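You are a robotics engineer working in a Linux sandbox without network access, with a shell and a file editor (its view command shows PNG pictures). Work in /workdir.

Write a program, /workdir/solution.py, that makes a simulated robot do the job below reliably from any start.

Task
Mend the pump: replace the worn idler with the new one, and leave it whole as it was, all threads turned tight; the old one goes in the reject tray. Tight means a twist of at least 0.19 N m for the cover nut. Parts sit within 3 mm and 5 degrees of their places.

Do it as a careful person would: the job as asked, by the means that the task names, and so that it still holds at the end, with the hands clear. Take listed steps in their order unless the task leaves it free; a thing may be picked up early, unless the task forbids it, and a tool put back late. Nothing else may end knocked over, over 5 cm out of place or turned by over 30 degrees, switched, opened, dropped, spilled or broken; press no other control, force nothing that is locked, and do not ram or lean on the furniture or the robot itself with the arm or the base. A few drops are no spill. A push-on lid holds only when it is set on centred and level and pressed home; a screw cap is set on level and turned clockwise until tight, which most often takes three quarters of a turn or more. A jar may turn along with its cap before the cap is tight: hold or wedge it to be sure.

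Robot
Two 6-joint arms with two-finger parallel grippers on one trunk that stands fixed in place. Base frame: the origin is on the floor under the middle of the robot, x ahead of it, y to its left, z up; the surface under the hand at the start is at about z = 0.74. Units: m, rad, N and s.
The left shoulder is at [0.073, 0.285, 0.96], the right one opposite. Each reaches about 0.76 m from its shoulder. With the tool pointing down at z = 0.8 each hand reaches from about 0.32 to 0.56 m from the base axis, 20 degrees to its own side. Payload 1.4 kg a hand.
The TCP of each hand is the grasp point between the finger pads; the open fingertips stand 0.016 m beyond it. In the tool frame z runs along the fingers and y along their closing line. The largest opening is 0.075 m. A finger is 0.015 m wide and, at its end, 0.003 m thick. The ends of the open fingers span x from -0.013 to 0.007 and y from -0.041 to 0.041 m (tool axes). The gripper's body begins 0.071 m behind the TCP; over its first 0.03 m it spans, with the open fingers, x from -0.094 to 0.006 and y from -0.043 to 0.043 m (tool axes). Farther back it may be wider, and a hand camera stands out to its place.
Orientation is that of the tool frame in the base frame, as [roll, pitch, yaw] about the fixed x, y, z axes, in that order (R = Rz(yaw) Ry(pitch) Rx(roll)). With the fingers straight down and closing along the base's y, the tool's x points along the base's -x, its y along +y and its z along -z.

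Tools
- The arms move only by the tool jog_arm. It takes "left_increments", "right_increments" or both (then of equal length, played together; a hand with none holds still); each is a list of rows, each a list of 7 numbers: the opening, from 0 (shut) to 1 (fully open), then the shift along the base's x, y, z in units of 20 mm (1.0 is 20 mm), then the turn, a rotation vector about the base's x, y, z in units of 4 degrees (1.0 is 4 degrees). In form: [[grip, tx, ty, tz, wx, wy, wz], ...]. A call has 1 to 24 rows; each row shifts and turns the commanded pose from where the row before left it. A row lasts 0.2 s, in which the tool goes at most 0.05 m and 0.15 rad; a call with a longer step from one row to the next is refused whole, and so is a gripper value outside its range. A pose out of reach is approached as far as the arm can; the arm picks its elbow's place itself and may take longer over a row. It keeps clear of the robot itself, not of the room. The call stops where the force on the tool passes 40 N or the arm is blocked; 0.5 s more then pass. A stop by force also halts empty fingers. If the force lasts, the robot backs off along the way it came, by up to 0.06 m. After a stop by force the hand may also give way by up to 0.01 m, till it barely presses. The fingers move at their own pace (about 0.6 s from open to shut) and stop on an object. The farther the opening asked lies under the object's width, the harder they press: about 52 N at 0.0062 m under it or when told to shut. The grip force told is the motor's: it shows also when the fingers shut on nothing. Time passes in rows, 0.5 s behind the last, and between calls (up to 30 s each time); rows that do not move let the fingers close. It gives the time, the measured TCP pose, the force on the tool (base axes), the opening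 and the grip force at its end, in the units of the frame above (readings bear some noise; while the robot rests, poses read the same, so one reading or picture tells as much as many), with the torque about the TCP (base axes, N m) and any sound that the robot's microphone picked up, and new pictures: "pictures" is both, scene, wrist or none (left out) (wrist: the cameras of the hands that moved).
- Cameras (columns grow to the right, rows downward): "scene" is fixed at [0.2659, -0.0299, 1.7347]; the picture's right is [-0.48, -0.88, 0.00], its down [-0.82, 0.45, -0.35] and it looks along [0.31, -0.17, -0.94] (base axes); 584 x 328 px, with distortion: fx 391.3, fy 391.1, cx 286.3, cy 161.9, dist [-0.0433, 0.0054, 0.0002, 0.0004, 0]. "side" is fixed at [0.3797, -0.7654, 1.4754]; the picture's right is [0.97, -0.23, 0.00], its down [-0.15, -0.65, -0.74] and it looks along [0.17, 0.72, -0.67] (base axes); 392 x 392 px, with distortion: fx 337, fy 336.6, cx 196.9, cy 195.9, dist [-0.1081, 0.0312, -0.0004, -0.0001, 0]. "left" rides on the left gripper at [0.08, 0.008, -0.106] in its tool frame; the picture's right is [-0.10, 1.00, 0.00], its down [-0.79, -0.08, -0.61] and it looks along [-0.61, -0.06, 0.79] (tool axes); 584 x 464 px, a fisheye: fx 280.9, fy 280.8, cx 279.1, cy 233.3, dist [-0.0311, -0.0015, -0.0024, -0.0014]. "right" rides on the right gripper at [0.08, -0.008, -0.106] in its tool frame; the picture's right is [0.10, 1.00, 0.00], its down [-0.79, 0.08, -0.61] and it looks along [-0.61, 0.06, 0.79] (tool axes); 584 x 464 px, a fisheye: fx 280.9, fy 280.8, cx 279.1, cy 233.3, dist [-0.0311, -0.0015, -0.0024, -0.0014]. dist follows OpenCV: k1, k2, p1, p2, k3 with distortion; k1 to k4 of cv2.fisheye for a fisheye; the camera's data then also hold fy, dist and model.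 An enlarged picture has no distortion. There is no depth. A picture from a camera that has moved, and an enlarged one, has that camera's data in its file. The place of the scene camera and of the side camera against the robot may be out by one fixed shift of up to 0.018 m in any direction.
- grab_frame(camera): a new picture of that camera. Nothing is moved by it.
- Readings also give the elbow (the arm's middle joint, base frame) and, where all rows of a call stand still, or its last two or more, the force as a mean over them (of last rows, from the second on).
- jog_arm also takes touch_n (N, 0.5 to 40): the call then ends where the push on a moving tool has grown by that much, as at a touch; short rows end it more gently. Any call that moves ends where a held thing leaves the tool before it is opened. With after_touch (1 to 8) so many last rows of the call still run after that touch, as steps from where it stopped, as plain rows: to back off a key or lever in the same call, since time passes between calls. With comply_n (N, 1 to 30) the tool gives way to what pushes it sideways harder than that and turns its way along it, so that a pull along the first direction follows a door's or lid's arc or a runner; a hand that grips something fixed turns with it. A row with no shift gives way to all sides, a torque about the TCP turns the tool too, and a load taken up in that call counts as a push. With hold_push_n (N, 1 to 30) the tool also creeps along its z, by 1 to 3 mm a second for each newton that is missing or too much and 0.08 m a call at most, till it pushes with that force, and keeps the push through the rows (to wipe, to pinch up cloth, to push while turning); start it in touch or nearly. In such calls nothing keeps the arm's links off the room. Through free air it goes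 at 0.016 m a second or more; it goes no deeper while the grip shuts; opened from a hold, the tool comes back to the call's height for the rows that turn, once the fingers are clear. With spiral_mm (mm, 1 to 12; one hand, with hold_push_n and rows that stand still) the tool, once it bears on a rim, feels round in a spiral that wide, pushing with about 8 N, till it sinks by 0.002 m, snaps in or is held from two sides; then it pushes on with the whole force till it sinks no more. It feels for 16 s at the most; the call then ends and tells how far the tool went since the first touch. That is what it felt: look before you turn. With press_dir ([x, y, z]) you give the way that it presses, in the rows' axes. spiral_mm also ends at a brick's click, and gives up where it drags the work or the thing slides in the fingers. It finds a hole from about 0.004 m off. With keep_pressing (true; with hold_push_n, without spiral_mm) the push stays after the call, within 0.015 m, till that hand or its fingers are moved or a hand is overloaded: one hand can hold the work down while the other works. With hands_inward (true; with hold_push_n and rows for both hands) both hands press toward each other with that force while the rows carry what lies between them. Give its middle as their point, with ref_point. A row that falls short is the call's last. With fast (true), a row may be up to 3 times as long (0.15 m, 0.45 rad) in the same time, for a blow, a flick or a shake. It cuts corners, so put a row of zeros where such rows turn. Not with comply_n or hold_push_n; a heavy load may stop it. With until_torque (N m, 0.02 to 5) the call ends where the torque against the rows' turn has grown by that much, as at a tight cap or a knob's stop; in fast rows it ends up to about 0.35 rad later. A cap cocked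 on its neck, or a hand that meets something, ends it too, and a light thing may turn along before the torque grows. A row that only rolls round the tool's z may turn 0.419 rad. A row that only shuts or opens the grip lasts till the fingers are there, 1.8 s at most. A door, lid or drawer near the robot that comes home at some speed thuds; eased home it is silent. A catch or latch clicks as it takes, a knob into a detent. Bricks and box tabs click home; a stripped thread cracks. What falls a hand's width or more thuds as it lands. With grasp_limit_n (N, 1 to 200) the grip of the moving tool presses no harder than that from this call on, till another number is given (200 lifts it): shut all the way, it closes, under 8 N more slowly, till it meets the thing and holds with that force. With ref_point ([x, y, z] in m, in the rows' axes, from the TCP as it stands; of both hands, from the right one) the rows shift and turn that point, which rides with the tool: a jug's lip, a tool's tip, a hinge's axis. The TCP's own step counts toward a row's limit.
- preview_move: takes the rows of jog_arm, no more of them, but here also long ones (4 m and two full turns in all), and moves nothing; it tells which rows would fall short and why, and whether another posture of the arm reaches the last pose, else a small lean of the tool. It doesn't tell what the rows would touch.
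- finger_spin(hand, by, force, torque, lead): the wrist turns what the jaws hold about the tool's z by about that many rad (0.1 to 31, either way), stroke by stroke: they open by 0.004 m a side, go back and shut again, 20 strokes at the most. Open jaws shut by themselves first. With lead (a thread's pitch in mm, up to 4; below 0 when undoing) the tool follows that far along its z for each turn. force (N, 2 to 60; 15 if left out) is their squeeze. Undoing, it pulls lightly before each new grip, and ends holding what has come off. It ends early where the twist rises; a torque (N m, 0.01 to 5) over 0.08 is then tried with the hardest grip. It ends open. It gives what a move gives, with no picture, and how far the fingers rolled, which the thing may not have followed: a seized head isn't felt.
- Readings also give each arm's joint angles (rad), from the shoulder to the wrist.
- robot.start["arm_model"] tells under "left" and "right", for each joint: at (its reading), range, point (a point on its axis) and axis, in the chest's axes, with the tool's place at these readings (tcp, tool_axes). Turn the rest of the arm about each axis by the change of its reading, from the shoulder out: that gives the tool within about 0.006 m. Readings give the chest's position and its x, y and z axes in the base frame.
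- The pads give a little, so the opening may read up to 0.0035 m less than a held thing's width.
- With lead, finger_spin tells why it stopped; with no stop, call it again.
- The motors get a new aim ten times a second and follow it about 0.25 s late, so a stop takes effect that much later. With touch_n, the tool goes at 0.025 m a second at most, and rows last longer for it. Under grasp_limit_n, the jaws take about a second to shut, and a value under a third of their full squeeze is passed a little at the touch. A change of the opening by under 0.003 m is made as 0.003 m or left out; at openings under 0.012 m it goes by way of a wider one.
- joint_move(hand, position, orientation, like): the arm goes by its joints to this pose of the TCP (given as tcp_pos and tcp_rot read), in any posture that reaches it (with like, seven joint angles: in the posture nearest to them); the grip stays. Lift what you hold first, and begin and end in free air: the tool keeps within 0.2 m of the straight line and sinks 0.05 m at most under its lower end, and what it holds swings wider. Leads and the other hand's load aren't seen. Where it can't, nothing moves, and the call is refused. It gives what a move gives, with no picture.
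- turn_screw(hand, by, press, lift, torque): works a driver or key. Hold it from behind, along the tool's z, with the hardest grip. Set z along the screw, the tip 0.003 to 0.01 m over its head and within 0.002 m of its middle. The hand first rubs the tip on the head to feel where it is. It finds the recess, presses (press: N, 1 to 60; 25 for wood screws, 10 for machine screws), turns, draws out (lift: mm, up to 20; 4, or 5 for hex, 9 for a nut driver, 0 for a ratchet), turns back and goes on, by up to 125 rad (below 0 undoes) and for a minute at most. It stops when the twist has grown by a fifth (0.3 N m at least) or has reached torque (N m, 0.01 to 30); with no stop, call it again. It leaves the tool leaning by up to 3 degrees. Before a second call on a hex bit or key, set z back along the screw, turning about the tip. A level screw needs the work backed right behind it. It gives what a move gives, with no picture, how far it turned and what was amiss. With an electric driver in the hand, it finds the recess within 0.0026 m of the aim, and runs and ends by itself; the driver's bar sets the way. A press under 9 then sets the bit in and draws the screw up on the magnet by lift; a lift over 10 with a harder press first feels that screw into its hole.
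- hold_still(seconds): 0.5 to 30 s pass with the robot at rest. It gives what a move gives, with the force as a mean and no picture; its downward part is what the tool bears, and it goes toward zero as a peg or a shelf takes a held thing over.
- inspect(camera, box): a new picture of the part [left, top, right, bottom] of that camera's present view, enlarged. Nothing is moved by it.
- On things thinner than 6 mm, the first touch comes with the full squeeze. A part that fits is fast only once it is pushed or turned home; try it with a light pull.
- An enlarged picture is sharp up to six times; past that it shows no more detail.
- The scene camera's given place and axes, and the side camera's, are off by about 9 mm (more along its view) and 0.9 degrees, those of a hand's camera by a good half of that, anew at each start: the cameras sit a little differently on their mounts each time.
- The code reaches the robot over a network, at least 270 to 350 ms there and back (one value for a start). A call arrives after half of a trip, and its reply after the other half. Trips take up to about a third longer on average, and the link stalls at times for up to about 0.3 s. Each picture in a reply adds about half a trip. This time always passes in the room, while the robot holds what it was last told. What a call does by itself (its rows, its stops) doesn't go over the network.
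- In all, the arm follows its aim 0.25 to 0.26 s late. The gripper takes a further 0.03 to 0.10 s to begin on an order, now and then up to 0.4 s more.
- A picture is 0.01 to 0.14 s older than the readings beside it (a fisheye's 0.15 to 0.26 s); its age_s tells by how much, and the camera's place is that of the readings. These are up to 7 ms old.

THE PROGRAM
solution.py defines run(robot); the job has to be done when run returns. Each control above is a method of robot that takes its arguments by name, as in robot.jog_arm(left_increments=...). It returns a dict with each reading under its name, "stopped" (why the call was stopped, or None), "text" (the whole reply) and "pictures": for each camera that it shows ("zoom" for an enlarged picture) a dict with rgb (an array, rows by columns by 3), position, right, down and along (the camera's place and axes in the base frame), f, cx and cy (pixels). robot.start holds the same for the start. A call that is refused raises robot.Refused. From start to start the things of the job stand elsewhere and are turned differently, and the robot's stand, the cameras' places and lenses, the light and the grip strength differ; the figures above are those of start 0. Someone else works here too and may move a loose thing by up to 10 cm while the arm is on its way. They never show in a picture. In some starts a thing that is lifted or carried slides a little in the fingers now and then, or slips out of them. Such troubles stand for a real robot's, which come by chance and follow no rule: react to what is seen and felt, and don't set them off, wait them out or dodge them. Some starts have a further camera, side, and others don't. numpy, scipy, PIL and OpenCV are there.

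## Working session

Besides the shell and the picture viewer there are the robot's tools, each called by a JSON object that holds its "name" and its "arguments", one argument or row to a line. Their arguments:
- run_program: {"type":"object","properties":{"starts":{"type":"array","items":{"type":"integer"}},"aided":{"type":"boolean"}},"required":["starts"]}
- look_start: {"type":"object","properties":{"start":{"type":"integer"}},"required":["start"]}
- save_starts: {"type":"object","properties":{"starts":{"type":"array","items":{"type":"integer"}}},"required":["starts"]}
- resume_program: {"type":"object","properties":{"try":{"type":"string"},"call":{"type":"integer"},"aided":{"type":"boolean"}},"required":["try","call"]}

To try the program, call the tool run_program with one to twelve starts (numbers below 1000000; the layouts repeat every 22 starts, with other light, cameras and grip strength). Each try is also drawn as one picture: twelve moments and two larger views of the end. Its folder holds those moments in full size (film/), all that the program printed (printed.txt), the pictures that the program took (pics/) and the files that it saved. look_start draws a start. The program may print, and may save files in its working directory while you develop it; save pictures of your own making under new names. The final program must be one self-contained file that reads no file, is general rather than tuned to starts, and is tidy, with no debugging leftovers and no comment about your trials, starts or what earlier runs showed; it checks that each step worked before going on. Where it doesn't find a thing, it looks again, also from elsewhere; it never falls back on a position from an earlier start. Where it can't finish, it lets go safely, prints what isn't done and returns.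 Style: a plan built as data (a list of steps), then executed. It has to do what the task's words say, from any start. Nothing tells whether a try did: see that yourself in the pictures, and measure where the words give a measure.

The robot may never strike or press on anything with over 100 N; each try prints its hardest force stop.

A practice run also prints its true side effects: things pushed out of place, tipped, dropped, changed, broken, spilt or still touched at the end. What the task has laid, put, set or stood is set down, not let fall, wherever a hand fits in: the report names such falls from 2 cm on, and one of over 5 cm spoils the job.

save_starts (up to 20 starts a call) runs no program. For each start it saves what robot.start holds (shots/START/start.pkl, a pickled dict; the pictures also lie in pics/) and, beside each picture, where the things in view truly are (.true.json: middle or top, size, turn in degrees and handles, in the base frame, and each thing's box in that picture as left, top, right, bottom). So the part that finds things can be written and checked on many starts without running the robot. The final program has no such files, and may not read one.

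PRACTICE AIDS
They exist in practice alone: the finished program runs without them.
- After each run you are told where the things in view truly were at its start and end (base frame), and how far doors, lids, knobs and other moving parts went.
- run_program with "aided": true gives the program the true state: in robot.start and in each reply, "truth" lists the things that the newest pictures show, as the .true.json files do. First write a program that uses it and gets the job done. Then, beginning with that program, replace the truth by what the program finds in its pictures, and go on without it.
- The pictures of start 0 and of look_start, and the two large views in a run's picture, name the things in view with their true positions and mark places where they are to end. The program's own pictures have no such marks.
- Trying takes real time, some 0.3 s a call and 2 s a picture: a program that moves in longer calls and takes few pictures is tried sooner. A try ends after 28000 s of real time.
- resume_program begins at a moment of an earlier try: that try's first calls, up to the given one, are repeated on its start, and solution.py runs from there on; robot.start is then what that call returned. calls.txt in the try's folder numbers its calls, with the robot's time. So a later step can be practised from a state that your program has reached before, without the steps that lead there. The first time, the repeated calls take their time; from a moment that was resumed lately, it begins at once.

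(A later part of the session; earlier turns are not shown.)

```bash
cd /workdir && sed -n 1,470p src/e_job.py
```

```text
# ---------------------------------------------------------------- the parts

LEANS = {lean * DEG: cost for lean, cost in
         [(10, 0), (0, 0.15), (20, 0.4), (30, 1.5), (40, 3), (-10, 1), (-20, 1.5), (-30, 2.5), (-35, 3.2)]}
YAWS = np.arange(24) * 15 * DEG
PAD = at(2.5, 0, -9)
ROUND, ACROSS, ENDWISE = (1, 1, 0), (0, 1, 0), (0, 0, 1)
HOLDS = {PULLEY: [(9.5, 51, ROUND), (8, 15.5, ENDWISE)],
         NUT: [(15, 25, ROUND), (10.5, 20.5, ENDWISE)],
         COVER: [(11, 57.5, ACROSS)],
         IDLER: [(30, 13, ROUND), (9, 40, ROUND)]}
GREATEST_TILT = {PULLEY: 90 * DEG, NUT: 180 * DEG, COVER: 45 * DEG, IDLER: 135 * DEG}


class Grip:
    """The tool's pose in a part's frame, and how far the fingers open to go round the part."""

    def __init__(self, tool, hold, play=20):
        height, width, _ = hold
        self.tool, self.centre, self.width = tool, np.array([0, 0, height * MM]), width * MM
        self.opening = min((width + play) * MM, FULL_OPENING)

    def attitudes(self):
        """The attitudes that leaning the hand gives the part, each with a cost that grows with its tilt."""
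        turned = [(cost, pose((pointing_down(lean) @ inv(self.tool))[:3, :3])) for lean, cost in LEANS.items()]
        return [(0.3 * cost + 12 * max(0, tilt_of(attitude) - 5 * DEG), attitude) for cost, attitude in turned]


class Part:
    """A thing and where it is. Going down to its seat, it first meets the pump with its underside at `entry`.

    Its holds tell at which height the fingers can take it, how wide it is there, and along which of its axes they
    may close; the first hold is the usual one."""

    def __init__(self, name, shape, seat=None, entry=0, seated=True):
        self.name, self.shape, self.seat, self.entry = name, shape, seat, entry * MM
        self.holds = HOLDS.get(shape)
        self.seated, self.place = seated, seat if seated else None
        self.lost = self.dropped = False

    def grip(self, yaw, lean):
        """The usual grip."""
        return Grip(at(z=self.holds[0][0], yaw=yaw) @ pointing_down(lean) @ PAD, self.holds[0])

    def grips(self):
        """All grips on the part as it lies, each with a cost. The fingertips stay above what it lies on."""
        floor, grips = self.shape.heights(self.place)[0] + 1.2 * MM, []
        for (rank, hold), play in product(enumerate(self.holds), (20, 9)):
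            height, width, closing = hold
            shut, wide = (Hand((width + more) * MM).hull() for more in (4, play))
            for (lean, cost), yaw in product(LEANS.items(), YAWS):
                hand = (inv(self.place) @ at(yaw=yaw) @ pointing_down(lean))[:3, :3]
                if norm(hand[:, 1] * closing) < 0.82:
                    continue
                tool = self.place @ pose(swing(hand[:, 1], hand[:, 1] * closing) @ hand, [0, 0, height * MM]) @ PAD
                rise = max(0, floor - apply(tool, wide)[:, 2].min())
                grip = Grip(inv(self.place) @ withdrawn(tool, rise), hold, play)
                if rise < 7 * MM and not self.shape.holds(apply(grip.tool, shut), 0).any():
                    grips.append((cost + 2 * rank + (play < 20) + 4 * abs(tool[2, 1]), grip))
        return grips

    def pushes(self, ahead):
        """Poses of the shut hand, as grips with a cost, from which it can push the part in a level direction."""
        hull, fingers, pushes = apply(self.place, self.shape.hull()), Hand(0).hull(), []
        low, high = self.shape.heights(self.place)
        for depth, side, (lean, cost) in product((0.8, 0.6, 0.4, 0.25), range(-90, 91, 30), LEANS.items()):
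            tip = np.r_[apply(self.place, self.shape.middle)[:2], high - depth * (high - low)]
            tool = pose(rot([0, 0, np.arctan2(ahead[1], ahead[0]) + side * DEG]), tip) @ pointing_down(lean) @ at(z=-16)
            points = apply(tool, fingers)
            overlap = (points[points[:, 2] < high + 2 * MM] @ ahead).max() - (hull @ ahead).min()
            tool[:3, 3] -= ahead * (overlap + 2 * MM)
            pushes.append((0.3 * cost + 2 * (0.8 - depth), Grip(inv(self.place) @ tool, (0, 0, None), 0)))
        return pushes

    def turns(self):
        """The turns that leave the part as it is."""
        return YAWS if self.shape is NUT else np.arange(12) * TOOTH if self.shape is IDLER else [0]

    def tumbled(self):
        """Attitudes in which the part may have come to lie, as turns about its middle."""
        spins = np.arange(0, self.shape.period, 10 * DEG) if self.shape.period else [0]
        return [at(yaw=way) @ pose(rot([0, tilt, 0])) @ at(yaw=spin - way) @ pose(place=-self.shape.middle)
                for tilt in np.arange(0, GREATEST_TILT.get(self.shape, 0) + DEG, TURN / 16)
                for way in np.linspace(0, TURN, max(1, round(18 * np.sin(tilt))), endpoint=False) for spin in spins]

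    def upright(self, place):
        """The upright pose nearest to one that is a little tilted."""
        centre = np.array([0, 0, self.holds[0][0] * MM if self.holds else 0])
        return pose(rot([0, 0, yaw_of(place)]), apply(place, centre) - centre)

    def slack(self, across, up, tilt, turn):
        return [across * MM, across * MM, up * MM, tilt * DEG, tilt * DEG, (turn if self.shape.period else 1e-3) * DEG]

    def clear_of(self, tool):
        """The tool's pose when it has gone up from a grip till the fingertips are above the part."""
        return withdrawn(tool, self.shape.heights(self.place)[1] + 28 * MM - tool[2, 3])


class Astray(Trouble):
    """A part is not where it was thought to be."""

    def __init__(self, part, how):
        super().__init__(f"the {part.name} {how}")
        self.part = part


# ---------------------------------------------------------------- the job

PITCH, THREAD = 1.25 * MM, 6.3 * MM
SNUG, TIGHT, AIMED_TWIST = 0.2, 0.3, 0.38
SQUEEZE = 60
HEADINGS = np.array([15, -15, 45, 0, 30, -35]) * DEG
PUMP_SLACK = [5 * MM] * 3 + [1 * DEG] * 3
KEYWAY_SLACK = [1 * MM, 1 * MM, 1e-5, 1e-4, 1e-4, 15 * DEG]
WIDE_SLACK = [30 * MM] * 3 + [6 * DEG] * 3


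class Job:
    def __init__(self, robot):
        self.robot, self.arm, self.bench = robot, Arm(robot), Bench()
        self.parts = {part.name: part for part in (
            Part("housing", BASE, HERE),
            Part("driving gear", DRIVE, at(-AXLE_X, 0, FLOOR_Z)),
            Part("tray", TRAY, seated=False),
            Part("pulley", PULLEY, at(-AXLE_X, 0, PULLEY_Z), SHAFT_TOP_Z),
            Part("first nut", NUT, at(STUD_X, 0, COVER_TOP_Z), STUD_TOP_Z),
            Part("second nut", NUT, at(-STUD_X, 0, COVER_TOP_Z), STUD_TOP_Z),
            Part("cover", COVER, at(0, 0, DECK_Z), SHAFT_TOP_Z),
            Part("worn idler", IDLER, at(AXLE_X, 0, FLOOR_Z, TOOTH / 2), DECK_Z),
            Part("new idler", IDLER, at(AXLE_X, 0, FLOOR_Z, TOOTH / 2), DECK_Z, seated=False))}
        self.held, self.grip = None, None

    # ------------------------------------------------------------ looking

    def standing(self, *but):
        """The parts that are known to stand on the bench or to sit in the pump."""
        return [part for part in self.parts.values()
                if part.place is not None and not part.lost and part not in (self.held, *but)]

    def bodies(self, *but):
        return [(part.shape, part.place) for part in self.standing(*but)]

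    def landmarks(self, *but):
        return [part for part in self.standing(*but) if part.seated and part.shape not in (IDLER, DRIVE)]

    def in_the_way(self, *but):
        """All that may hide something, in the camera's frame."""
        hand = [(Hand(self.arm.width), HERE)]
        if self.held and self.held not in but:
            hand.append((self.held.shape, inv(self.grip.tool)))
        return placed(self.bodies(*but), inv(self.arm.camera)) + placed(hand, inv(self.arm.mount))

    def carried(self):
        """The pose of the held part."""
        return self.arm.tool @ inv(self.grip.tool)

    def see(self, loose=None):
        """Looks at what the hand holds, and at the pump but for a `loose` part of it. Returns the last picture."""
        arm = self.arm
        if self.held and (self.held.shape is not IDLER or self.carried()[2, 3] > DECK_Z * MM):
            self.see_held()
        near = self.carried() if self.held else loose and loose.place
        needed = None if near is None else apply(inv(arm.camera) @ near, (self.held or loose).shape.points)
        view = arm.look(apply(inv(arm.camera), BASE.points), needed)
        fixed = self.landmarks(loose)
        bodies, others, guess = [(p.shape, p.place) for p in fixed], self.in_the_way(*fixed), inv(arm.camera)
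        match = follow(view, bodies, others, guess, PUMP_SLACK, 24)
        if match.support < 0.75:
            match = best_of([match, self.seek(view, bodies, others, guess)])
        if match.support < 0.6 or match.count < 80:
            raise Trouble("the pump does not look as it should")
        arm.sighted(inv(arm.mount @ match.frame))
        return view

    @staticmethod
    def seek(view, bodies, others, guess):
        """Finds the pump in a picture where its pose is only roughly known."""
        frames = [pose(guess[:3, :3], guess[:3, 3] * scale) @ at(yaw=yaw * DEG)
                  for scale in (0.94, 0.97, 1, 1.03, 1.06) for yaw in (-6, -3, 0, 3, 6)]
        match = refine(view, bodies, others, sweep(view, bodies, others, frames, 90)[0], WIDE_SLACK,
                       reaches=(8, 6, 4, 3, 2, 1.5, 1.2))
        return follow(view, bodies, others, match.frame, WIDE_SLACK, 10)

    def see_held(self):
        """Finds how the part sits in the fingers, where it may have slid or swung."""
        part, arm = self.held, self.arm
        guess, others = inv(self.grip.tool @ arm.mount), self.in_the_way(part)
        view = arm.look(apply(guess, part.shape.points))
        match = follow(view, [(part.shape, HERE)], others, guess, part.slack(2, 2, 2, 2), 50)
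        if match.support < 0.7:
            frames = [inv(self.grip.tool @ pose(rot([0, angle, 0]), [0, 0, -slide]) @ arm.mount)
                      for angle in np.arange(-30, 31, 5) * DEG for slide in (0, 6 * MM)]
            match = best_of([match, *rummage(view, part.shape, others, frames, 80, part.slack(5, 5, 6, 6))])
        if match.support < 0.55:
            raise Trouble(f"the {part.name} does not sit in the fingers as it should")
        self.grip.tool = inv(arm.mount @ match.frame)

    def zoom(self, part, middle, reach):
        """An enlarged picture of the space in which a part lies whose middle is within `reach` of a point."""
        half = part.shape.high - part.shape.middle
        corners = [middle + grid(1, half[0] + reach, z).reshape(-1, 3) for z in (-half[2], half[2])]
        return self.arm.look(apply(inv(self.arm.camera), np.vstack(corners)))

    def may_lie(self, part, place):
        """Whether a loose part can be at a pose: not under the bench, high above it or inside another part."""
        shape = part.shape
        core = apply(place, shape.middle + 0.6 * (shape.hull() - shape.middle))
        return -15 * MM < shape.heights(place)[0] < 85 * MM and all(
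            other.holds(apply(inv(there), core), 0).mean() < 0.1 for other, there in self.bodies(part))

    def any_way_up(self, view, part, middle, reach, rises=(0,), least=0.42):
        """The best fit of a part that lies in any attitude near a point, or so much higher on the line of sight."""
        camera, others, attitudes = self.arm.camera, self.in_the_way(part), part.tumbled()
        sight, best = camera[:3, 3] - middle, Match(HERE)
        frames = [inv(camera) @ pose(place=middle + sight * rise / sight[2]) @ attitude
                  for rise in rises for attitude in attitudes]
        for match in rummage(view, part.shape, others, frames, reach * view.focal[0] / norm(sight),
                             part.slack(15, 15, 15, 15)):
            if match.support > 0.6 and self.may_lie(part, camera @ match.frame):
                rating = likeness(view, part.shape, others, match.frame)
                if rating > least:
                    best, least = match, rating
        return best

    def accept(self, view, part, match):
        """Notes where a match shows a part, unless the match is poor or shows the other idler. Tells which."""
        shape, frame = part.shape, match.frame
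        if match.support < 0.5 or match.count < 60:
            return False
        upright = tilt_of(self.arm.camera @ frame) < 4 * DEG
        if shape is IDLER and upright:
            red, green, _ = view.colour(apply(frame, ring(0, 3, 40)[:, :3] * MM))
            if (red > 1.28 * green) != (part.name == "worn idler"):
                return False
        seen = self.arm.camera @ frame
        if shape is PULLEY and upright:
            others = self.in_the_way(part)
            keyway = best_of(refine(view, [(KEYWAY, HERE)], others, frame @ at(yaw=yaw), KEYWAY_SLACK) for yaw in YAWS)
            seen = seen @ at(yaw=yaw_of(inv(frame) @ keyway.frame))
        elif part.place is not None:
            seen = max((seen @ at(yaw=yaw) for yaw in np.arange(0, TURN, shape.period or DEG)),
                       key=lambda alike: (alike * part.place)[:3, :3].sum())
        part.place, part.lost = part.upright(seen) if upright else seen, False
        if shape is NUT and upright and (abs(gap(part.seat, part.place)[:3]) < [4 * MM, 4 * MM, 12 * MM]).all():
            part.place, part.seated = raised(part.seat, part.place[2, 3] - part.seat[2, 3]), True
        return True

    def examine(self, part, guess, reach=25 * MM):
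        """Looks closely for a part near a pose, and notes where it is. Tells whether it is there."""
        shape, middle = part.shape, apply(guess, part.shape.middle)
        view = self.zoom(part, middle, reach)
        frame, body, others = inv(self.arm.camera) @ guess, [(shape, HERE)], self.in_the_way(part)
        if tilt_of(guess) > DEG:
            match = follow(view, body, others, frame, part.slack(10, 10, 6, 10), 40)
        else:
            yaws = np.arange(-15, 15, 2) * DEG if shape.period else [0]
            starts = frame, frame @ search(view, body, frame, reach, max(0.5 * MM, shape.high[0] / 80), yaws)[0]
            match = best_of(follow(view, body, others, start, part.slack(10, 4, 0.7, 10), 10) for start in starts)
        if part.holds and (rating := likeness(view, shape, others, match.frame)) < 0.55:
            other = self.any_way_up(view, part, middle, reach + 15 * MM, least=max(rating + 0.05, 0.42))
            match = other if other.count or rating < 0.35 else match
        return self.accept(view, part, match)

    def overlook(self, vantage):
        """Maps the bench from a pose above it. Returns the picture."""
        arm = self.arm
        self.travel(vantage, FULL_OPENING)
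        with suppress(Trouble):
            self.see()
        view = arm.look_round()
        self.bench.update(view, arm.camera, self.in_the_way())
        return view

    def spot(self, part, view):
        """Tries the likeliest places of an upright part in an overview. Tells whether it is at one of them."""
        shape, strange = part.shape, grown(self.bench.strange, 3)

        def possible(points):
            taken = [norm(points - other.place[:3, 3], axis=-1) < 20 * MM for other in self.standing(part)
                     if other.shape is not TRAY]
            return self.bench.lookup(strange, points) & ~np.any(taken, 0)

        yaws = np.arange(0, shape.period, 5 * DEG) if shape.period else [0]
        guesses = search(view, [(shape, HERE)], inv(self.arm.camera), 0.36, max(1.2 * MM, shape.high[0] / 28), yaws, 3,
                         possible)
        return any(self.examine(part, guess, 12 * MM) for guess in guesses)

    def loose_brass(self, view):
        """The places at a lying nut's height where an overview shows brass that belongs to nothing known."""
        eye, height, known = self.arm.camera[:3, 3], NUT.middle[2], [PORTS]
        known += [apply(place, BUSHES if shape is COVER else NUT.middle[None]) for shape, place in self.bodies()
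                  if shape in (COVER, NUT)]
        known = eye + (np.vstack(known) - eye) * (height - eye[2]) / (np.vstack(known)[:, 2:] - eye[2])
        return [place for place in glints(view, self.arm.camera, height) if norm(known - place, axis=1).min() > 10 * MM]

    def hunt(self, part, view):
        """Searches an overview piece by piece for a fallen part, outward from where it was last."""
        last = np.r_[part.place[:2, 3], part.shape.middle[2]]
        places, reach = grid(2, 0.12).reshape(-1, 3) + last, 70 * MM
        if part.shape is NUT:
            places, reach = self.loose_brass(view), 14 * MM
        for place in sorted(filter(self.arm.can_see, places), key=lambda place: norm(place - last)):
            view = self.zoom(part, place, reach)
            rises = np.array([0, 28, 56, 84] if norm(place) < 0.17 else [0]) * MM
            if self.accept(view, part, self.any_way_up(view, part, place, reach, rises, 0.42 + norm(place - last) / 3)):
                return True
        return False

    def find(self, part):
        """Looks for a lost part from one place after another, first toward where it was."""
        arm = self.arm
        vantages = [arm.vantage(heading) for heading in (self.heading(part.place), *HEADINGS)]
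        vantages[1:1] = [arm.within_reach(at(0, 0, 170, self.unrolled(HERE) + side * DEG) @ pointing_down(0))
                         for side in (100, -100)]
        for vantage in vantages:
            view = self.overlook(vantage)
            if (part.shape is not NUT and self.spot(part, view)) or self.hunt(part, view):
                return
        raise Hopeless(f"the {part.name} is nowhere to be seen")

    def locate(self, part):
        """Finds a part anew from close by."""
        before = part.place
        if part.seated or part is self.held:
            self.see()
        elif not self.examine(part, before):
            raise Astray(part, "is not where it was")
        elif norm(gap(before, part.place)[3:]) > 20 * DEG:
            raise Trouble(f"the {part.name} lies otherwise than it seemed")

    def gauge(self, part):
        """Looks at a part that sits on the pump and notes how high it is. Returns its height over its seat."""
        view, arm = self.see(part), self.arm
        body, others, guess = [(part.shape, HERE)], self.in_the_way(part), inv(arm.camera) @ part.place
        slack = part.slack(0.1 if part.shape is NUT else 1, 10, 0.5, 3)
        match = best_of(refine(view, body, others, guess @ at(z=z), slack, guess) for z in (-1.5, 0, 1.5))
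        if match.support < 0.55:
            raise Astray(part, "does not sit on the pump")
        seen = arm.camera @ match.frame
        part.place = pose(rot([0, 0, yaw_of(seen)]), seen[:3, 3])
        return part.place[2, 3] - part.seat[2, 3]

    def heading(self, place):
        return self.arm.chain.heading(self.arm.in_base(place)[:3, 3])

    def unrolled(self, place):
        """The yaw that the hand has over a place when its wrist is not rolled."""
        return self.arm.chain.roll(self.arm.in_base(pose(pointing_down(0)[:3, :3], place[:3, 3])))

    # ------------------------------------------------------------ choosing poses

    def strain(self, part, place, grip):
        """How badly it suits the hand to grip a part at a place: infinite out of reach, or if it hits something."""
        tool = place @ grip.tool
        room = min(self.arm.room(tool), self.arm.room(raised(tool, max(part.entry + 45 * MM - tool[2, 3], 0.03))))
        points = apply(tool, Hand(grip.opening).hull())
        points = points[points[:, 2] < 105 * MM]
        away = points[norm(points[:, :2] - tool[:2, 3], axis=1) > part.shape.high[0] + 30 * MM]
        if room < 0.04 or (points[:, 2] < -8 * MM).any() or (away[:, 2] < 12 * MM).any():
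            return np.inf
        local = [(shape, apply(inv(there), points)) for shape, there in self.bodies(part)]
        hits = [any(shape.holds(p, margin * MM).any() for shape, p in local) for margin in (2.5, 6, 12)]
        if hits[0]:
            return np.inf
        over_strange = away[self.bench.lookup(self.bench.strange, away), 2]
        return (1.5 * hits[1] + 0.4 * hits[2] + 5 * max(0, 0.15 - room)
                + 2 * (over_strange < 80 * MM).any() + 8 * (over_strange < 40 * MM).any())

    def easiest(self, part, options, bound=np.inf, known=None):
        """Of (cost, place, grip), the one that suits best, with its strain added; None if none is under `bound`."""
        known = {} if known is None else known
        chain, frame = self.arm.chain, self.arm.in_base(HERE)
        rolled = [(cost + 0.1 * roll ** 2, place, grip) for cost, place, grip in options
                  for roll in [chain.roll(frame @ place @ grip.tool)] if abs(roll) < 2.1]
        best = None
        for cost, place, grip in sorted(rolled, key=lambda option: option[0]):
            if cost >= bound:
                break
            key = grip.opening, *(place @ grip.tool).round(4).flat
            if key not in known:
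                known[key] = self.strain(part, place, grip)
            cost += known[key]
            if cost < bound:
                best, bound = (cost, place, grip), cost
        return best

    def grip_for(self, part, goals):
        """The usual grip that suits best both for taking a part and for bringing it to one of `goals`, or None."""
        yaws = [0, np.pi] if part.shape is COVER else YAWS
        options = [(cost, part.place, part.grip(yaw, lean)) for lean, cost in LEANS.items() if lean >= 0
                   for yaw in yaws]
        best, bound, known = None, np.inf, {}
        while take := self.easiest(part, options, bound, known):
            cost, _, grip = take
            options = [option for option in options if option[2] is not grip]
            if bring := self.easiest(part, [(*goal, grip) for goal in goals], bound - cost, known):
                best, bound = grip, cost + bring[0]
        return best

    def any_grip(self, part):
        """The grip on a part, however it lies, with which it can be put down most nearly upright; or None."""
        best = self.easiest(part, [(cost + min(cost for cost, _ in grip.attitudes()), part.place, grip)
                                   for cost, grip in part.grips()])
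        return best and best[2]

    def choose_goal(self, goals):
        """Of pairs of a cost and a pose, the pose to which the held part is best brought."""
        best = self.easiest(self.held, [(*goal, self.grip) for goal in goals])
        if best is None:
            raise Trouble(f"the {self.held.name} cannot be brought to its place")
        return best[1]

    def free_spots(self, part):
        """Bare places on the bench, the cheaper the more room they leave and the easier they are to reach."""
        clearance = self.bench.clearance(self.bodies(part))
        outline = part.shape.hull()[::3]
        frame, shoulder = self.arm.in_base(HERE), self.arm.chain.points[0]
        spots = []
        for place in self.bench.cells[::3, ::3][clearance[::3, ::3] > 30 * MM]:
            there = apply(frame, place)
            cost = (norm(place) + 2 * norm((place - part.place[:3, 3])[:2])
                    + 15 * max(0, norm((there - shoulder)[:2]) - 0.43) + 30 * max(0, 0.32 - there[0]))
            for yaw in np.arange(8) * TURN / 8 if part.shape is COVER else [0]:
                spot = pose(rot([0, 0, yaw]), place)
                room = self.bench.lookup(clearance, apply(spot, outline)).min()
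                if room > 15 * MM and cost < 2:
                    spots.append((cost + 30 * max(0, 55 * MM - room), spot))
        spots = sorted(spots, key=lambda spot: spot[0])[:80 if part.shape is COVER else 16]
        return [(cost, spot @ at(yaw=yaw)) for cost, spot in spots for yaw in ([0] if part.shape is COVER else YAWS)]

    def stands(self):
        """Poses in which to put the held part on the bench: upright, or else as nearly so as the hand can turn it.

        One that will not stand up is put crosswise to the arm, where the hand can lean farthest both ways."""
        shape, spots = self.held.shape, self.free_spots(self.held)
        along = np.array([abs(np.cos(yaw_of(spot) - self.unrolled(spot))) for _, spot in spots])
        goals = list(spots)
        for cost, attitude in self.grip.attitudes():
            foot = np.r_[apply(attitude, shape.middle)[:2], shape.heights(attitude)[0]]
            costs = cost + 0.1 + 1.5 * along * (tilt_of(attitude) > 25 * DEG)
            goals += [(more + extra, spot @ pose(place=-foot) @ attitude) for more, (extra, spot) in zip(costs, spots)]
        return goals

    def tray_spots(self):
        """Places in the tray; the far ones are reached by setting the part down on its rim."""
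        tray = self.parts["tray"].place
        out = self.heading(tray) - yaw_of(self.arm.in_base(HERE))
        spots = []
        for x, y in (0, 0), (22, 0), (-22, 0), (22, 10), (22, -10), (-22, 10), (-22, -10):
            for tilt in np.array([0, 10, 20, 30]) * DEG:
                place = apply(tray, np.array([x, y, 4 + 21 * np.sin(tilt)]) * MM)
                tipped = pose(rot(tilt * np.array([np.sin(out), -np.cos(out), 0])), place)
                spots += [(np.hypot(x, y) / 100 + 3 * tilt, tipped @ at(yaw=yaw)) for yaw in YAWS]
        return spots

    def stroke(self, nut, leans=(10 * DEG, 15 * DEG, 20 * DEG)):
        """The lean with which the hand can turn a nut farthest, and the two ends of that turn."""
        yaws, choices = self.unrolled(nut.seat) + np.arange(-110, 111, 10) * DEG, []
        for lean in leans:
            fits = [self.strain(nut, nut.seat, nut.grip(yaw, lean)) < 1.5 for yaw in yaws]
            choices += [(min(b - a, 18) - lean / (2 * DEG) - abs(a + b - 22) / 100, lean, yaws[a], yaws[b])
                        for a in range(len(yaws)) for b in range(a + 4, min(a + 19, len(yaws))) if all(fits[a:b + 1])]
        if not choices:
            raise Trouble(f"there is no way to turn the {nut.name}")
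        return max(choices)[1:]

    # ------------------------------------------------------------ moving

    def check(self, stopped=None):
        """Makes sure that a move ran through and that the hand still holds what it held."""
```

```bash
cd /workdir && sed -n 470,910p src/e_job.py
```

```text
        """Makes sure that a move ran through and that the hand still holds what it held."""
        if self.held and self.arm.width < 5 * MM:
            part, self.held = self.held, None
            part.place, part.dropped = self.carried(), True
            raise Astray(part, "left the fingers")
        if stopped:
            raise Trouble(f"the arm was stopped: {stopped}")

    def travel(self, tool, opening=None):
        """Goes up, across and down to a pose, high enough to clear all that is known. Empty fingers open on the way."""
        arm = self.arm
        opening = arm.opening if self.held or opening is None else opening
        start, points = arm.tool, Hand(max(opening, arm.width)).hull()
        if self.held:
            points = np.vstack([points, apply(inv(self.grip.tool), self.held.shape.hull())])
        for height in np.array([50, 62, 75, 90, 110]) * MM:
            up, over = (arm.within_reach(raised(end, max(0, height - apply(end, points)[:, 2].min())))
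                        for end in (start, tool))
            path = arm.arc(up, over)
            steps = [moved(a, share * gap(a, b)) for a, b in zip([up] + path, path) for share in np.arange(8) / 8]
            swept = np.vstack([apply(raised(step, -10 * MM), points) for step in steps])
            swept = swept[swept[:, 2] < 0.1]
            if not (any(shape.holds(apply(inv(place), swept), 12 * MM).any() for shape, place in self.bodies())
                    or self.bench.lookup(self.bench.strange, swept[swept[:, 2] < 75 * MM]).any()):
                break
        self.check(arm.go(up, pace=0.02))
        arm.opening = opening
        self.check(arm.go(*path, raised(tool, min(over[2, 3] - tool[2, 3], 10 * MM)), tool, pace=0.02))

    def steer(self, part, aim, allowed):
        """Brings the tool to the pose that `aim` gives, looking at the part again after each move."""
        arm = self.arm
        for attempt in range(9):
            step = gap(arm.tool, aim())
            miss = norm(np.r_[step[:2], step[2] / 2, step[3:] * part.shape.high[0] * 0.7])
            if attempt and miss < allowed * (1 + max(0, attempt - 2) / 4):
                return
            self.check(arm.settle(moved(arm.tool, step * (0.5 if attempt > 1 and miss < 2 * MM else 1))))
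            self.locate(part)
        raise Trouble(f"the hand does not come to rest at the {part.name}")

    def shut(self, part, grip):
        """Closes the fingers on a part that is between them."""
        arm = self.arm
        arm.grip(0, grasp_limit_n=SQUEEZE)
        if abs(arm.width - grip.width) > 3 * MM:
            arm.grip(grip.opening)
            raise Astray(part, "is not between the fingers")
        in_hand = inv(arm.tool) @ part.place
        in_hand[1, 3] -= apply(in_hand, grip.centre)[1]
        self.held, self.grip, grip.tool = part, grip, inv(in_hand)

    def let_go(self, place):
        part, self.held = self.held, None
        part.place = place
        self.arm.grip(self.grip.opening)

    def leave(self, place):
        """Lets the held part go and lifts the fingers clear of it."""
        part = self.held
        self.let_go(place)
        self.check(self.arm.go(part.clear_of(self.arm.tool), pace=0.006))

    def reach(self, part, grip):
        """Comes down over a part till the fingers are where a grip needs them."""
        arm = self.arm
        if grip is None:
            raise Trouble(f"there is no way to grip the {part.name}")
        self.travel(raised(part.clear_of(part.place @ grip.tool), 10 * MM), grip.opening)
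        self.locate(part)
        self.steer(part, lambda: part.clear_of(part.place @ grip.tool), 3 * MM)
        self.steer(part, lambda: withdrawn(part.place @ grip.tool, 4 * MM), 1.2 * MM)
        self.check(arm.go(withdrawn(arm.tool, (part.place @ grip.tool)[2, 3] - arm.tool[2, 3]), pace=0.003))

    def take(self, part, grip):
        self.reach(part, grip)
        self.shut(part, grip)

    def nudge(self, part):
        """Pushes a part that lies too close to something to be gripped out into the open."""
        arm, clearance, options, steps = self.arm, self.bench.clearance(self.bodies(part)), [], {}
        for ahead in ring(0, 1, 0, 15 * DEG)[:, :3]:
            path = [moved(part.place, np.r_[ahead * way, 0.0, 0, 0]) for way in np.arange(1, 5) * 10 * MM]
            if all(self.may_lie(part, place) for place in path):
                for cost, push in part.pushes(ahead):
                    options.append((cost + 100 * max(0, 0.03 - self.bench.lookup(clearance, path[-1][:3, 3])),
                                    part.place, push))
                    steps[push] = gap(part.place, path[-1])
        best = self.easiest(part, options)
        self.reach(part, best and best[2])
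        arm.go(moved(arm.tool, steps[best[2]]), pace=0.003, touch_n=10)
        self.check(arm.go(part.clear_of(arm.tool), pace=0.006))
        part.place = moved(part.place, steps[best[2]])
        raise Astray(part, "had to be pushed clear")

    def lift(self):
        """Draws the held part straight up, clear of the pump if it sits in it."""
        part, arm = self.held, self.arm
        top = raised(arm.tool, part.entry + 8 * MM - self.carried()[2, 3] if part.seated else 15 * MM)
        for force in 25, 32, 39:
            stopped = arm.go(top, pace=0.004, touch_n=force)
            self.check()
            if not stopped:
                part.seated = False
                return
        raise Trouble(f"the {part.name} does not come off")

    def fetch(self, part, goals):
        """Takes up a part so that it can be brought to one of `goals`; one that lies badly is first stood elsewhere."""
        grip = self.grip_for(part, goals) if tilt_of(part.place) < DEG else None
        if grip is None:
            self.park(part)
            grip = self.grip_for(part, goals)
        self.take(part, grip)
        self.lift()

    def set_down(self, goal):
        """Lowers the held part till it bears, lets go and looks where it stays."""
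        part, arm = self.held, self.arm
        self.travel(raised(goal, 12 * MM) @ self.grip.tool)
        for _ in range(6):
            before = arm.tool[2, 3]
            touched = arm.go(raised(arm.tool, -20 * MM), pace=0.002, touch_n=6)
            self.check()
            if touched and (before - arm.tool[2, 3] < 3 * MM or self.carried()[2, 3] < goal[2, 3]):
                break
        else:
            raise Trouble(f"the {part.name} finds nothing to stand on")
        place = self.carried()
        if tilt_of(place) < 35 * DEG:
            place = pose(rot([0, 0, yaw_of(place)]), [*place[:2, 3], part.shape.heights(place)[0]])
        part.dropped = False
        self.leave(place)
        if not self.examine(part, place):
            raise Astray(part, "does not stay where it was put")

    def insert(self, goal):
        """Lines the held part up over its seat and lowers it to `goal`; it pushes harder only while it is in line."""
        part, arm = self.held, self.arm

        def over(height):
            return raised(goal, height - goal[2, 3]) @ self.grip.tool

        self.travel(over(part.entry + 15 * MM))
        self.see()
        for _ in range(4):
            self.steer(part, lambda: over(part.entry + 5 * MM), 0.6 * MM)
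            for push in (7, 12) if part.shape is NUT else (7, 12, 18, 26):
                arm.go(raised(arm.tool, goal[2, 3] - 6 * MM - self.carried()[2, 3]), pace=0.003, touch_n=push)
                self.check()
                self.see()
                miss = gap(goal, self.carried())
                in_line = norm(miss[:2]) < 1.5 * MM
                if miss[2] < 1.5 * MM and (in_line or part.shape is not NUT):
                    part.seated = True
                    return
                if not in_line:
                    break
            self.check(arm.go(raised(arm.tool, part.entry + 8 * MM - self.carried()[2, 3]), pace=0.004))
            self.see()
        raise Trouble(f"the {part.name} does not go onto its seat")

    # ------------------------------------------------------------ turning nuts

    def on_stud(self):
        """The pose of the held nut, put in line with its stud."""
        return raised(self.held.seat, self.carried()[2, 3] - self.held.seat[2, 3])

    def turn(self, nut, lean, start, end, rate=0.14, **options):
        """Swings the hand round a nut's stud from one yaw to another; a gripped nut is led along its thread."""
        lead = PITCH / TURN if self.held else 0
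        yaws = np.linspace(start, end, int(abs(end - start) / (0.96 * rate)) + 2)
        stopped = self.arm.trace([raised(nut.seat, lead * (yaw - start)) @ nut.grip(yaw, lean).tool for yaw in yaws],
                                 rate, **options)
        self.check()
        return stopped

    def regrip(self, nut, lean, start, end):
        """Lets a nut go, swings the hand back and takes the nut again. Returns its height over its seat."""
        arm, grip = self.arm, nut.grip(end, lean)
        self.let_go(self.on_stud())
        self.check(self.turn(nut, lean, start, end))
        for _ in range(4):
            height = self.gauge(nut)
            step = gap(arm.tool, nut.place @ grip.tool)
            if norm(step[:3]) > 1.2 * MM:
                self.check(arm.go(moved(arm.tool, 0.7 * step), pace=0.003))
            if norm(step[:3]) < 3 * MM:
                break
        self.shut(nut, grip)
        return height

    def twist(self):
        """The torque with which a held nut resists being turned down."""
        self.arm.play(rows_for(STILL, 0, 1) * 3)
        return self.arm.reply["right_moment"][2]

    def draw_tight(self, nut, lean):
        """Turns a snug nut on by small steps. Returns the greatest twist that it took."""
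        greatest = 0
        for yaw in yaw_of(self.arm.tool) - 0.04 * np.arange(8):
            self.check(self.turn(nut, lean, yaw, yaw - 0.04))
            greatest = max(greatest, self.twist())
            if greatest > AIMED_TWIST:
                break
        return greatest

    def comes_off(self):
        """Pulls lightly at the held nut; tells whether it left its stud."""
        for _ in range(2):
            self.arm.go(raised(self.arm.tool, 12 * MM), pace=0.003, touch_n=9)
            self.check()
            self.see()
            clear = self.carried()[2, 3] - self.held.seat[2, 3] - THREAD
            if not 0.6 * MM < clear < 3 * MM:
                break
        self.held.seated = clear < 1.5 * MM
        return not self.held.seated

    # ------------------------------------------------------------ the steps of the plan

    def make_room(self):
        """Takes the left hand out of the right one's way."""
        step = np.r_[0, 0.33 - self.arm.reply["left_tcp_pos"][1], 0, 0, 0, 0]
        if step[1] > 0:
            self.arm.note(self.robot.jog_arm(left_increments=rows_for(step, FULL_OPENING, 0.025)))
            self.check(self.arm.reply["stopped"])

    def find_pump(self):
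        arm, calibrated = self.arm, False
        bodies = [(part.shape, part.place) for part in self.landmarks()]
        for heading in HEADINGS:
            self.check(arm.go(*arm.arc(arm.tool, arm.vantage(heading))))
            calibrated = calibrated or arm.calibrate()
            if not calibrated:
                continue
            ahead = at(*arm.tool[:2, 3] / MM)
            guesses = search(arm.look_round(), bodies, inv(arm.camera) @ ahead, 0.3, 3 * MM, np.arange(72) * 5 * DEG, 3)
            for guess in guesses:
                frame = inv(arm.camera) @ ahead @ guess
                view = arm.look(apply(frame, 1.2 * BASE.points))
                hand = placed([(Hand(arm.width), HERE)], inv(arm.mount))
                match = best_of(self.seek(view, bodies, hand, frame @ at(yaw=yaw)) for yaw in (0, np.pi))
                if match.support > 0.7 and match.count > 200:
                    seen = arm.in_base(arm.camera @ match.frame)
                    arm.first_guess = pose(rot([0, 0, yaw_of(seen)]), [*seen[:2, 3], BENCH_Z])
                    arm.sighted(inv(arm.mount @ match.frame))
                    return
        raise Hopeless("the pump is nowhere to be seen")

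    def survey(self):
        """Maps the bench and finds the new idler and the tray on it."""
        wanted = [self.parts["tray"], self.parts["new idler"]]
        for count, heading in enumerate(HEADINGS):
            if count < 3 or wanted:
                view = self.overlook(self.arm.vantage(heading))
                wanted = [part for part in wanted if not self.spot(part, view)]
        for part in wanted:
            part.place = HERE
            self.find(part)

    def park(self, part):
        """Stands a part on a free place of the bench. One that has fallen over is turned up further each time."""
        for _ in range(6):
            if self.held is not part:
                grip = self.any_grip(part)
                if grip is None and not part.seated:
                    self.nudge(part)
                self.take(part, grip)
                self.lift()
            self.set_down(self.choose_goal(self.stands()))
            if tilt_of(part.place) < DEG:
                return
        raise Trouble(f"the {part.name} does not stand up")

    def unscrew(self, nut):
        """Turns a nut off its stud and stands it on the bench."""
        if nut.seated:
            lean, first, last = self.stroke(nut)
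            self.take(nut, nut.grip(first, lean))
            height = self.on_stud()[2, 3] - nut.seat[2, 3]
            for _ in range(45):
                self.check(self.turn(nut, lean, first, last))
                if height > 4 * MM and self.comes_off():
                    break
                height = self.regrip(nut, lean, last, first)
            else:
                raise Hopeless(f"the {nut.name} does not come off its stud")
        self.park(nut)

    def discard(self, part):
        """Stands a part in the reject tray."""
        tray = self.parts["tray"]

        def in_tray():
            return (abs(apply(inv(tray.place) @ part.place, part.shape.middle)[:2]) < TRAY.high[:2] - 8 * MM).all()

        if part.dropped or not in_tray():
            part.dropped = False
            self.fetch(part, self.tray_spots())
            self.travel(self.arm.within_reach(raised(self.choose_goal(self.tray_spots()), 40 * MM) @ self.grip.tool))
            self.locate(tray)
            self.set_down(self.choose_goal(self.tray_spots()))
        if not in_tray():
            raise Trouble(f"the {part.name} is not in the tray")

    def read_drive(self):
        """Finds how the driving gear is turned, by its dark key and its teeth; idler and pulley go in to match."""
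        drive, arm = self.parts["driving gear"], self.arm
        for side in self.unrolled(drive.seat) + np.array([55, -25, -100]) * DEG:
            self.travel(arm.within_reach(at(-AXLE_X, 0, 130, side) @ pointing_down(10 * DEG)))
            view = self.see()
            frames = [inv(arm.camera) @ drive.seat @ at(yaw=side + yaw * DEG) for yaw in range(-60, 61)]
            shades = [view.colour(apply(frame, KEY)).mean() for frame in frames]
            if min(shades) < 0.6 * np.median(shades):
                break
        else:
            raise Trouble("the key on the shaft is nowhere to be seen")
        teeth_seen = refine(view, [(DRIVE, HERE)], self.in_the_way(drive), frames[np.argmin(shades)],
                            drive.slack(0.3, 0.3, 0.1, 5))
        yaw = yaw_of(arm.camera @ teeth_seen.frame)
        drive.place = drive.seat @ at(yaw=yaw)
        self.parts["pulley"].seat = at(-AXLE_X, 0, PULLEY_Z, yaw)
        self.parts["new idler"].seat = at(AXLE_X, 0, FLOOR_Z, TOOTH / 2 - yaw)

    def fit(self, part):
        """Puts a part on its seat in the pump."""
        goals = [(0, part.seat @ at(yaw=yaw)) for yaw in part.turns()]
        self.fetch(part, goals)
        goal = self.choose_goal(goals)
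        self.insert(goal)
        self.leave(goal)
        if self.gauge(part) > 1.5 * MM:
            raise Trouble(f"the {part.name} is not down on its seat")

    def start_on_stud(self, nut):
        """Sets a nut on its stud and turns it till the thread holds it."""
        if nut.seated:
            return
        top = raised(nut.seat, THREAD)
        self.fetch(nut, [(0, top @ at(yaw=yaw)) for yaw in YAWS])
        for _ in range(4):
            lean, first, last = self.stroke(nut, [np.pi - tilt_of(self.grip.tool)])
            self.insert(top @ at(yaw=last - yaw_of(self.grip.tool)))
            self.check(self.arm.go(raised(self.arm.tool, -2 * MM)))
            self.check(self.turn(nut, lean, last, first))
            if not self.comes_off():
                self.leave(self.on_stud())
                self.gauge(nut)
                return
        raise Trouble(f"the {nut.name} does not take its thread")

    def tighten(self, nut):
        """Turns a nut down till it is snug on the cover, and then on by small steps till it is tight."""
        self.start_on_stud(nut)
        lean, first, last = self.stroke(nut)
        self.take(nut, nut.grip(last, lean))
        height = self.on_stud()[2, 3] - nut.seat[2, 3]
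        for _ in range(45):
            close = height < 1.3 * MM
            end, rate = (max(first + 0.3, last - 1.1), 0.05) if close else (first, 0.14)
            self.turn(nut, lean, last, end, rate, until_torque=SNUG)
            if close and (self.arm.reply["stopped"] or self.twist() > SNUG) and self.draw_tight(nut, lean) > TIGHT:
                self.leave(nut.seat)
                self.gauge(nut)
                return
            height = self.regrip(nut, lean, last + wrap(yaw_of(self.arm.tool) - last + 2) - 2, last)
        raise Hopeless(f"the {nut.name} does not get tight")

    def stand_clear(self):
        self.travel(self.arm.vantage(HEADINGS[0]), FULL_OPENING)

    # ------------------------------------------------------------ carrying the plan out

    def free_hand(self):
        """Leaves what the hand holds on the pump if it sits there, and otherwise on the bench."""
        if self.held and self.held.seated:
            self.leave(self.on_stud() if self.held.shape is NUT else self.carried())
        elif self.held:
            with suppress(Trouble):
                self.see_held()
            self.park(self.held)

    def carry_out(self, action, *names):
        """Does one step. After a setback it looks for what has gone astray, frees the hand and begins the step anew."""
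        for _ in range(10):
            try:
                for part in self.parts.values():
                    if part.lost:
                        self.find(part)
                self.free_hand()
                return action(self, *(self.parts[name] for name in names))
            except (Trouble, self.robot.Refused) as trouble:
                print(f"Setback: {trouble}.")
                if isinstance(trouble, Astray):
                    trouble.part.lost, trouble.part.seated = True, False
        raise Hopeless("the step keeps failing")

    def give_up(self):
        """Puts down what the hand holds and takes the hand away."""
        for action in self.free_hand, self.stand_clear:
            with suppress(Trouble, self.robot.Refused):
                action()


PLAN = [
    (Job.make_room,),
    (Job.find_pump,),
    (Job.survey,),
    (Job.park, "pulley"),
    (Job.unscrew, "first nut"),
    (Job.unscrew, "second nut"),
    (Job.park, "cover"),
    (Job.discard, "worn idler"),
    (Job.read_drive,),
    (Job.fit, "new idler"),
    (Job.read_drive,),
    (Job.fit, "cover"),
    (Job.start_on_stud, "first nut"),
    (Job.start_on_stud, "second nut"),
    (Job.tighten, "first nut"),
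    (Job.tighten, "second nut"),
    (Job.read_drive,),
    (Job.fit, "pulley"),
    (Job.stand_clear,),
]


def run(robot):
    job = Job(robot)
    for index, step in enumerate(PLAN):
        try:
            job.carry_out(*step)
        except Hopeless as reason:
            job.give_up()
            left = (" ".join([action.__name__.replace("_", " "), *names]) for action, *names in PLAN[index:])
            print(f"Stopped, as {reason}. Not done: {', '.join(left)}.")
            return
    print("The pump is mended.")
```

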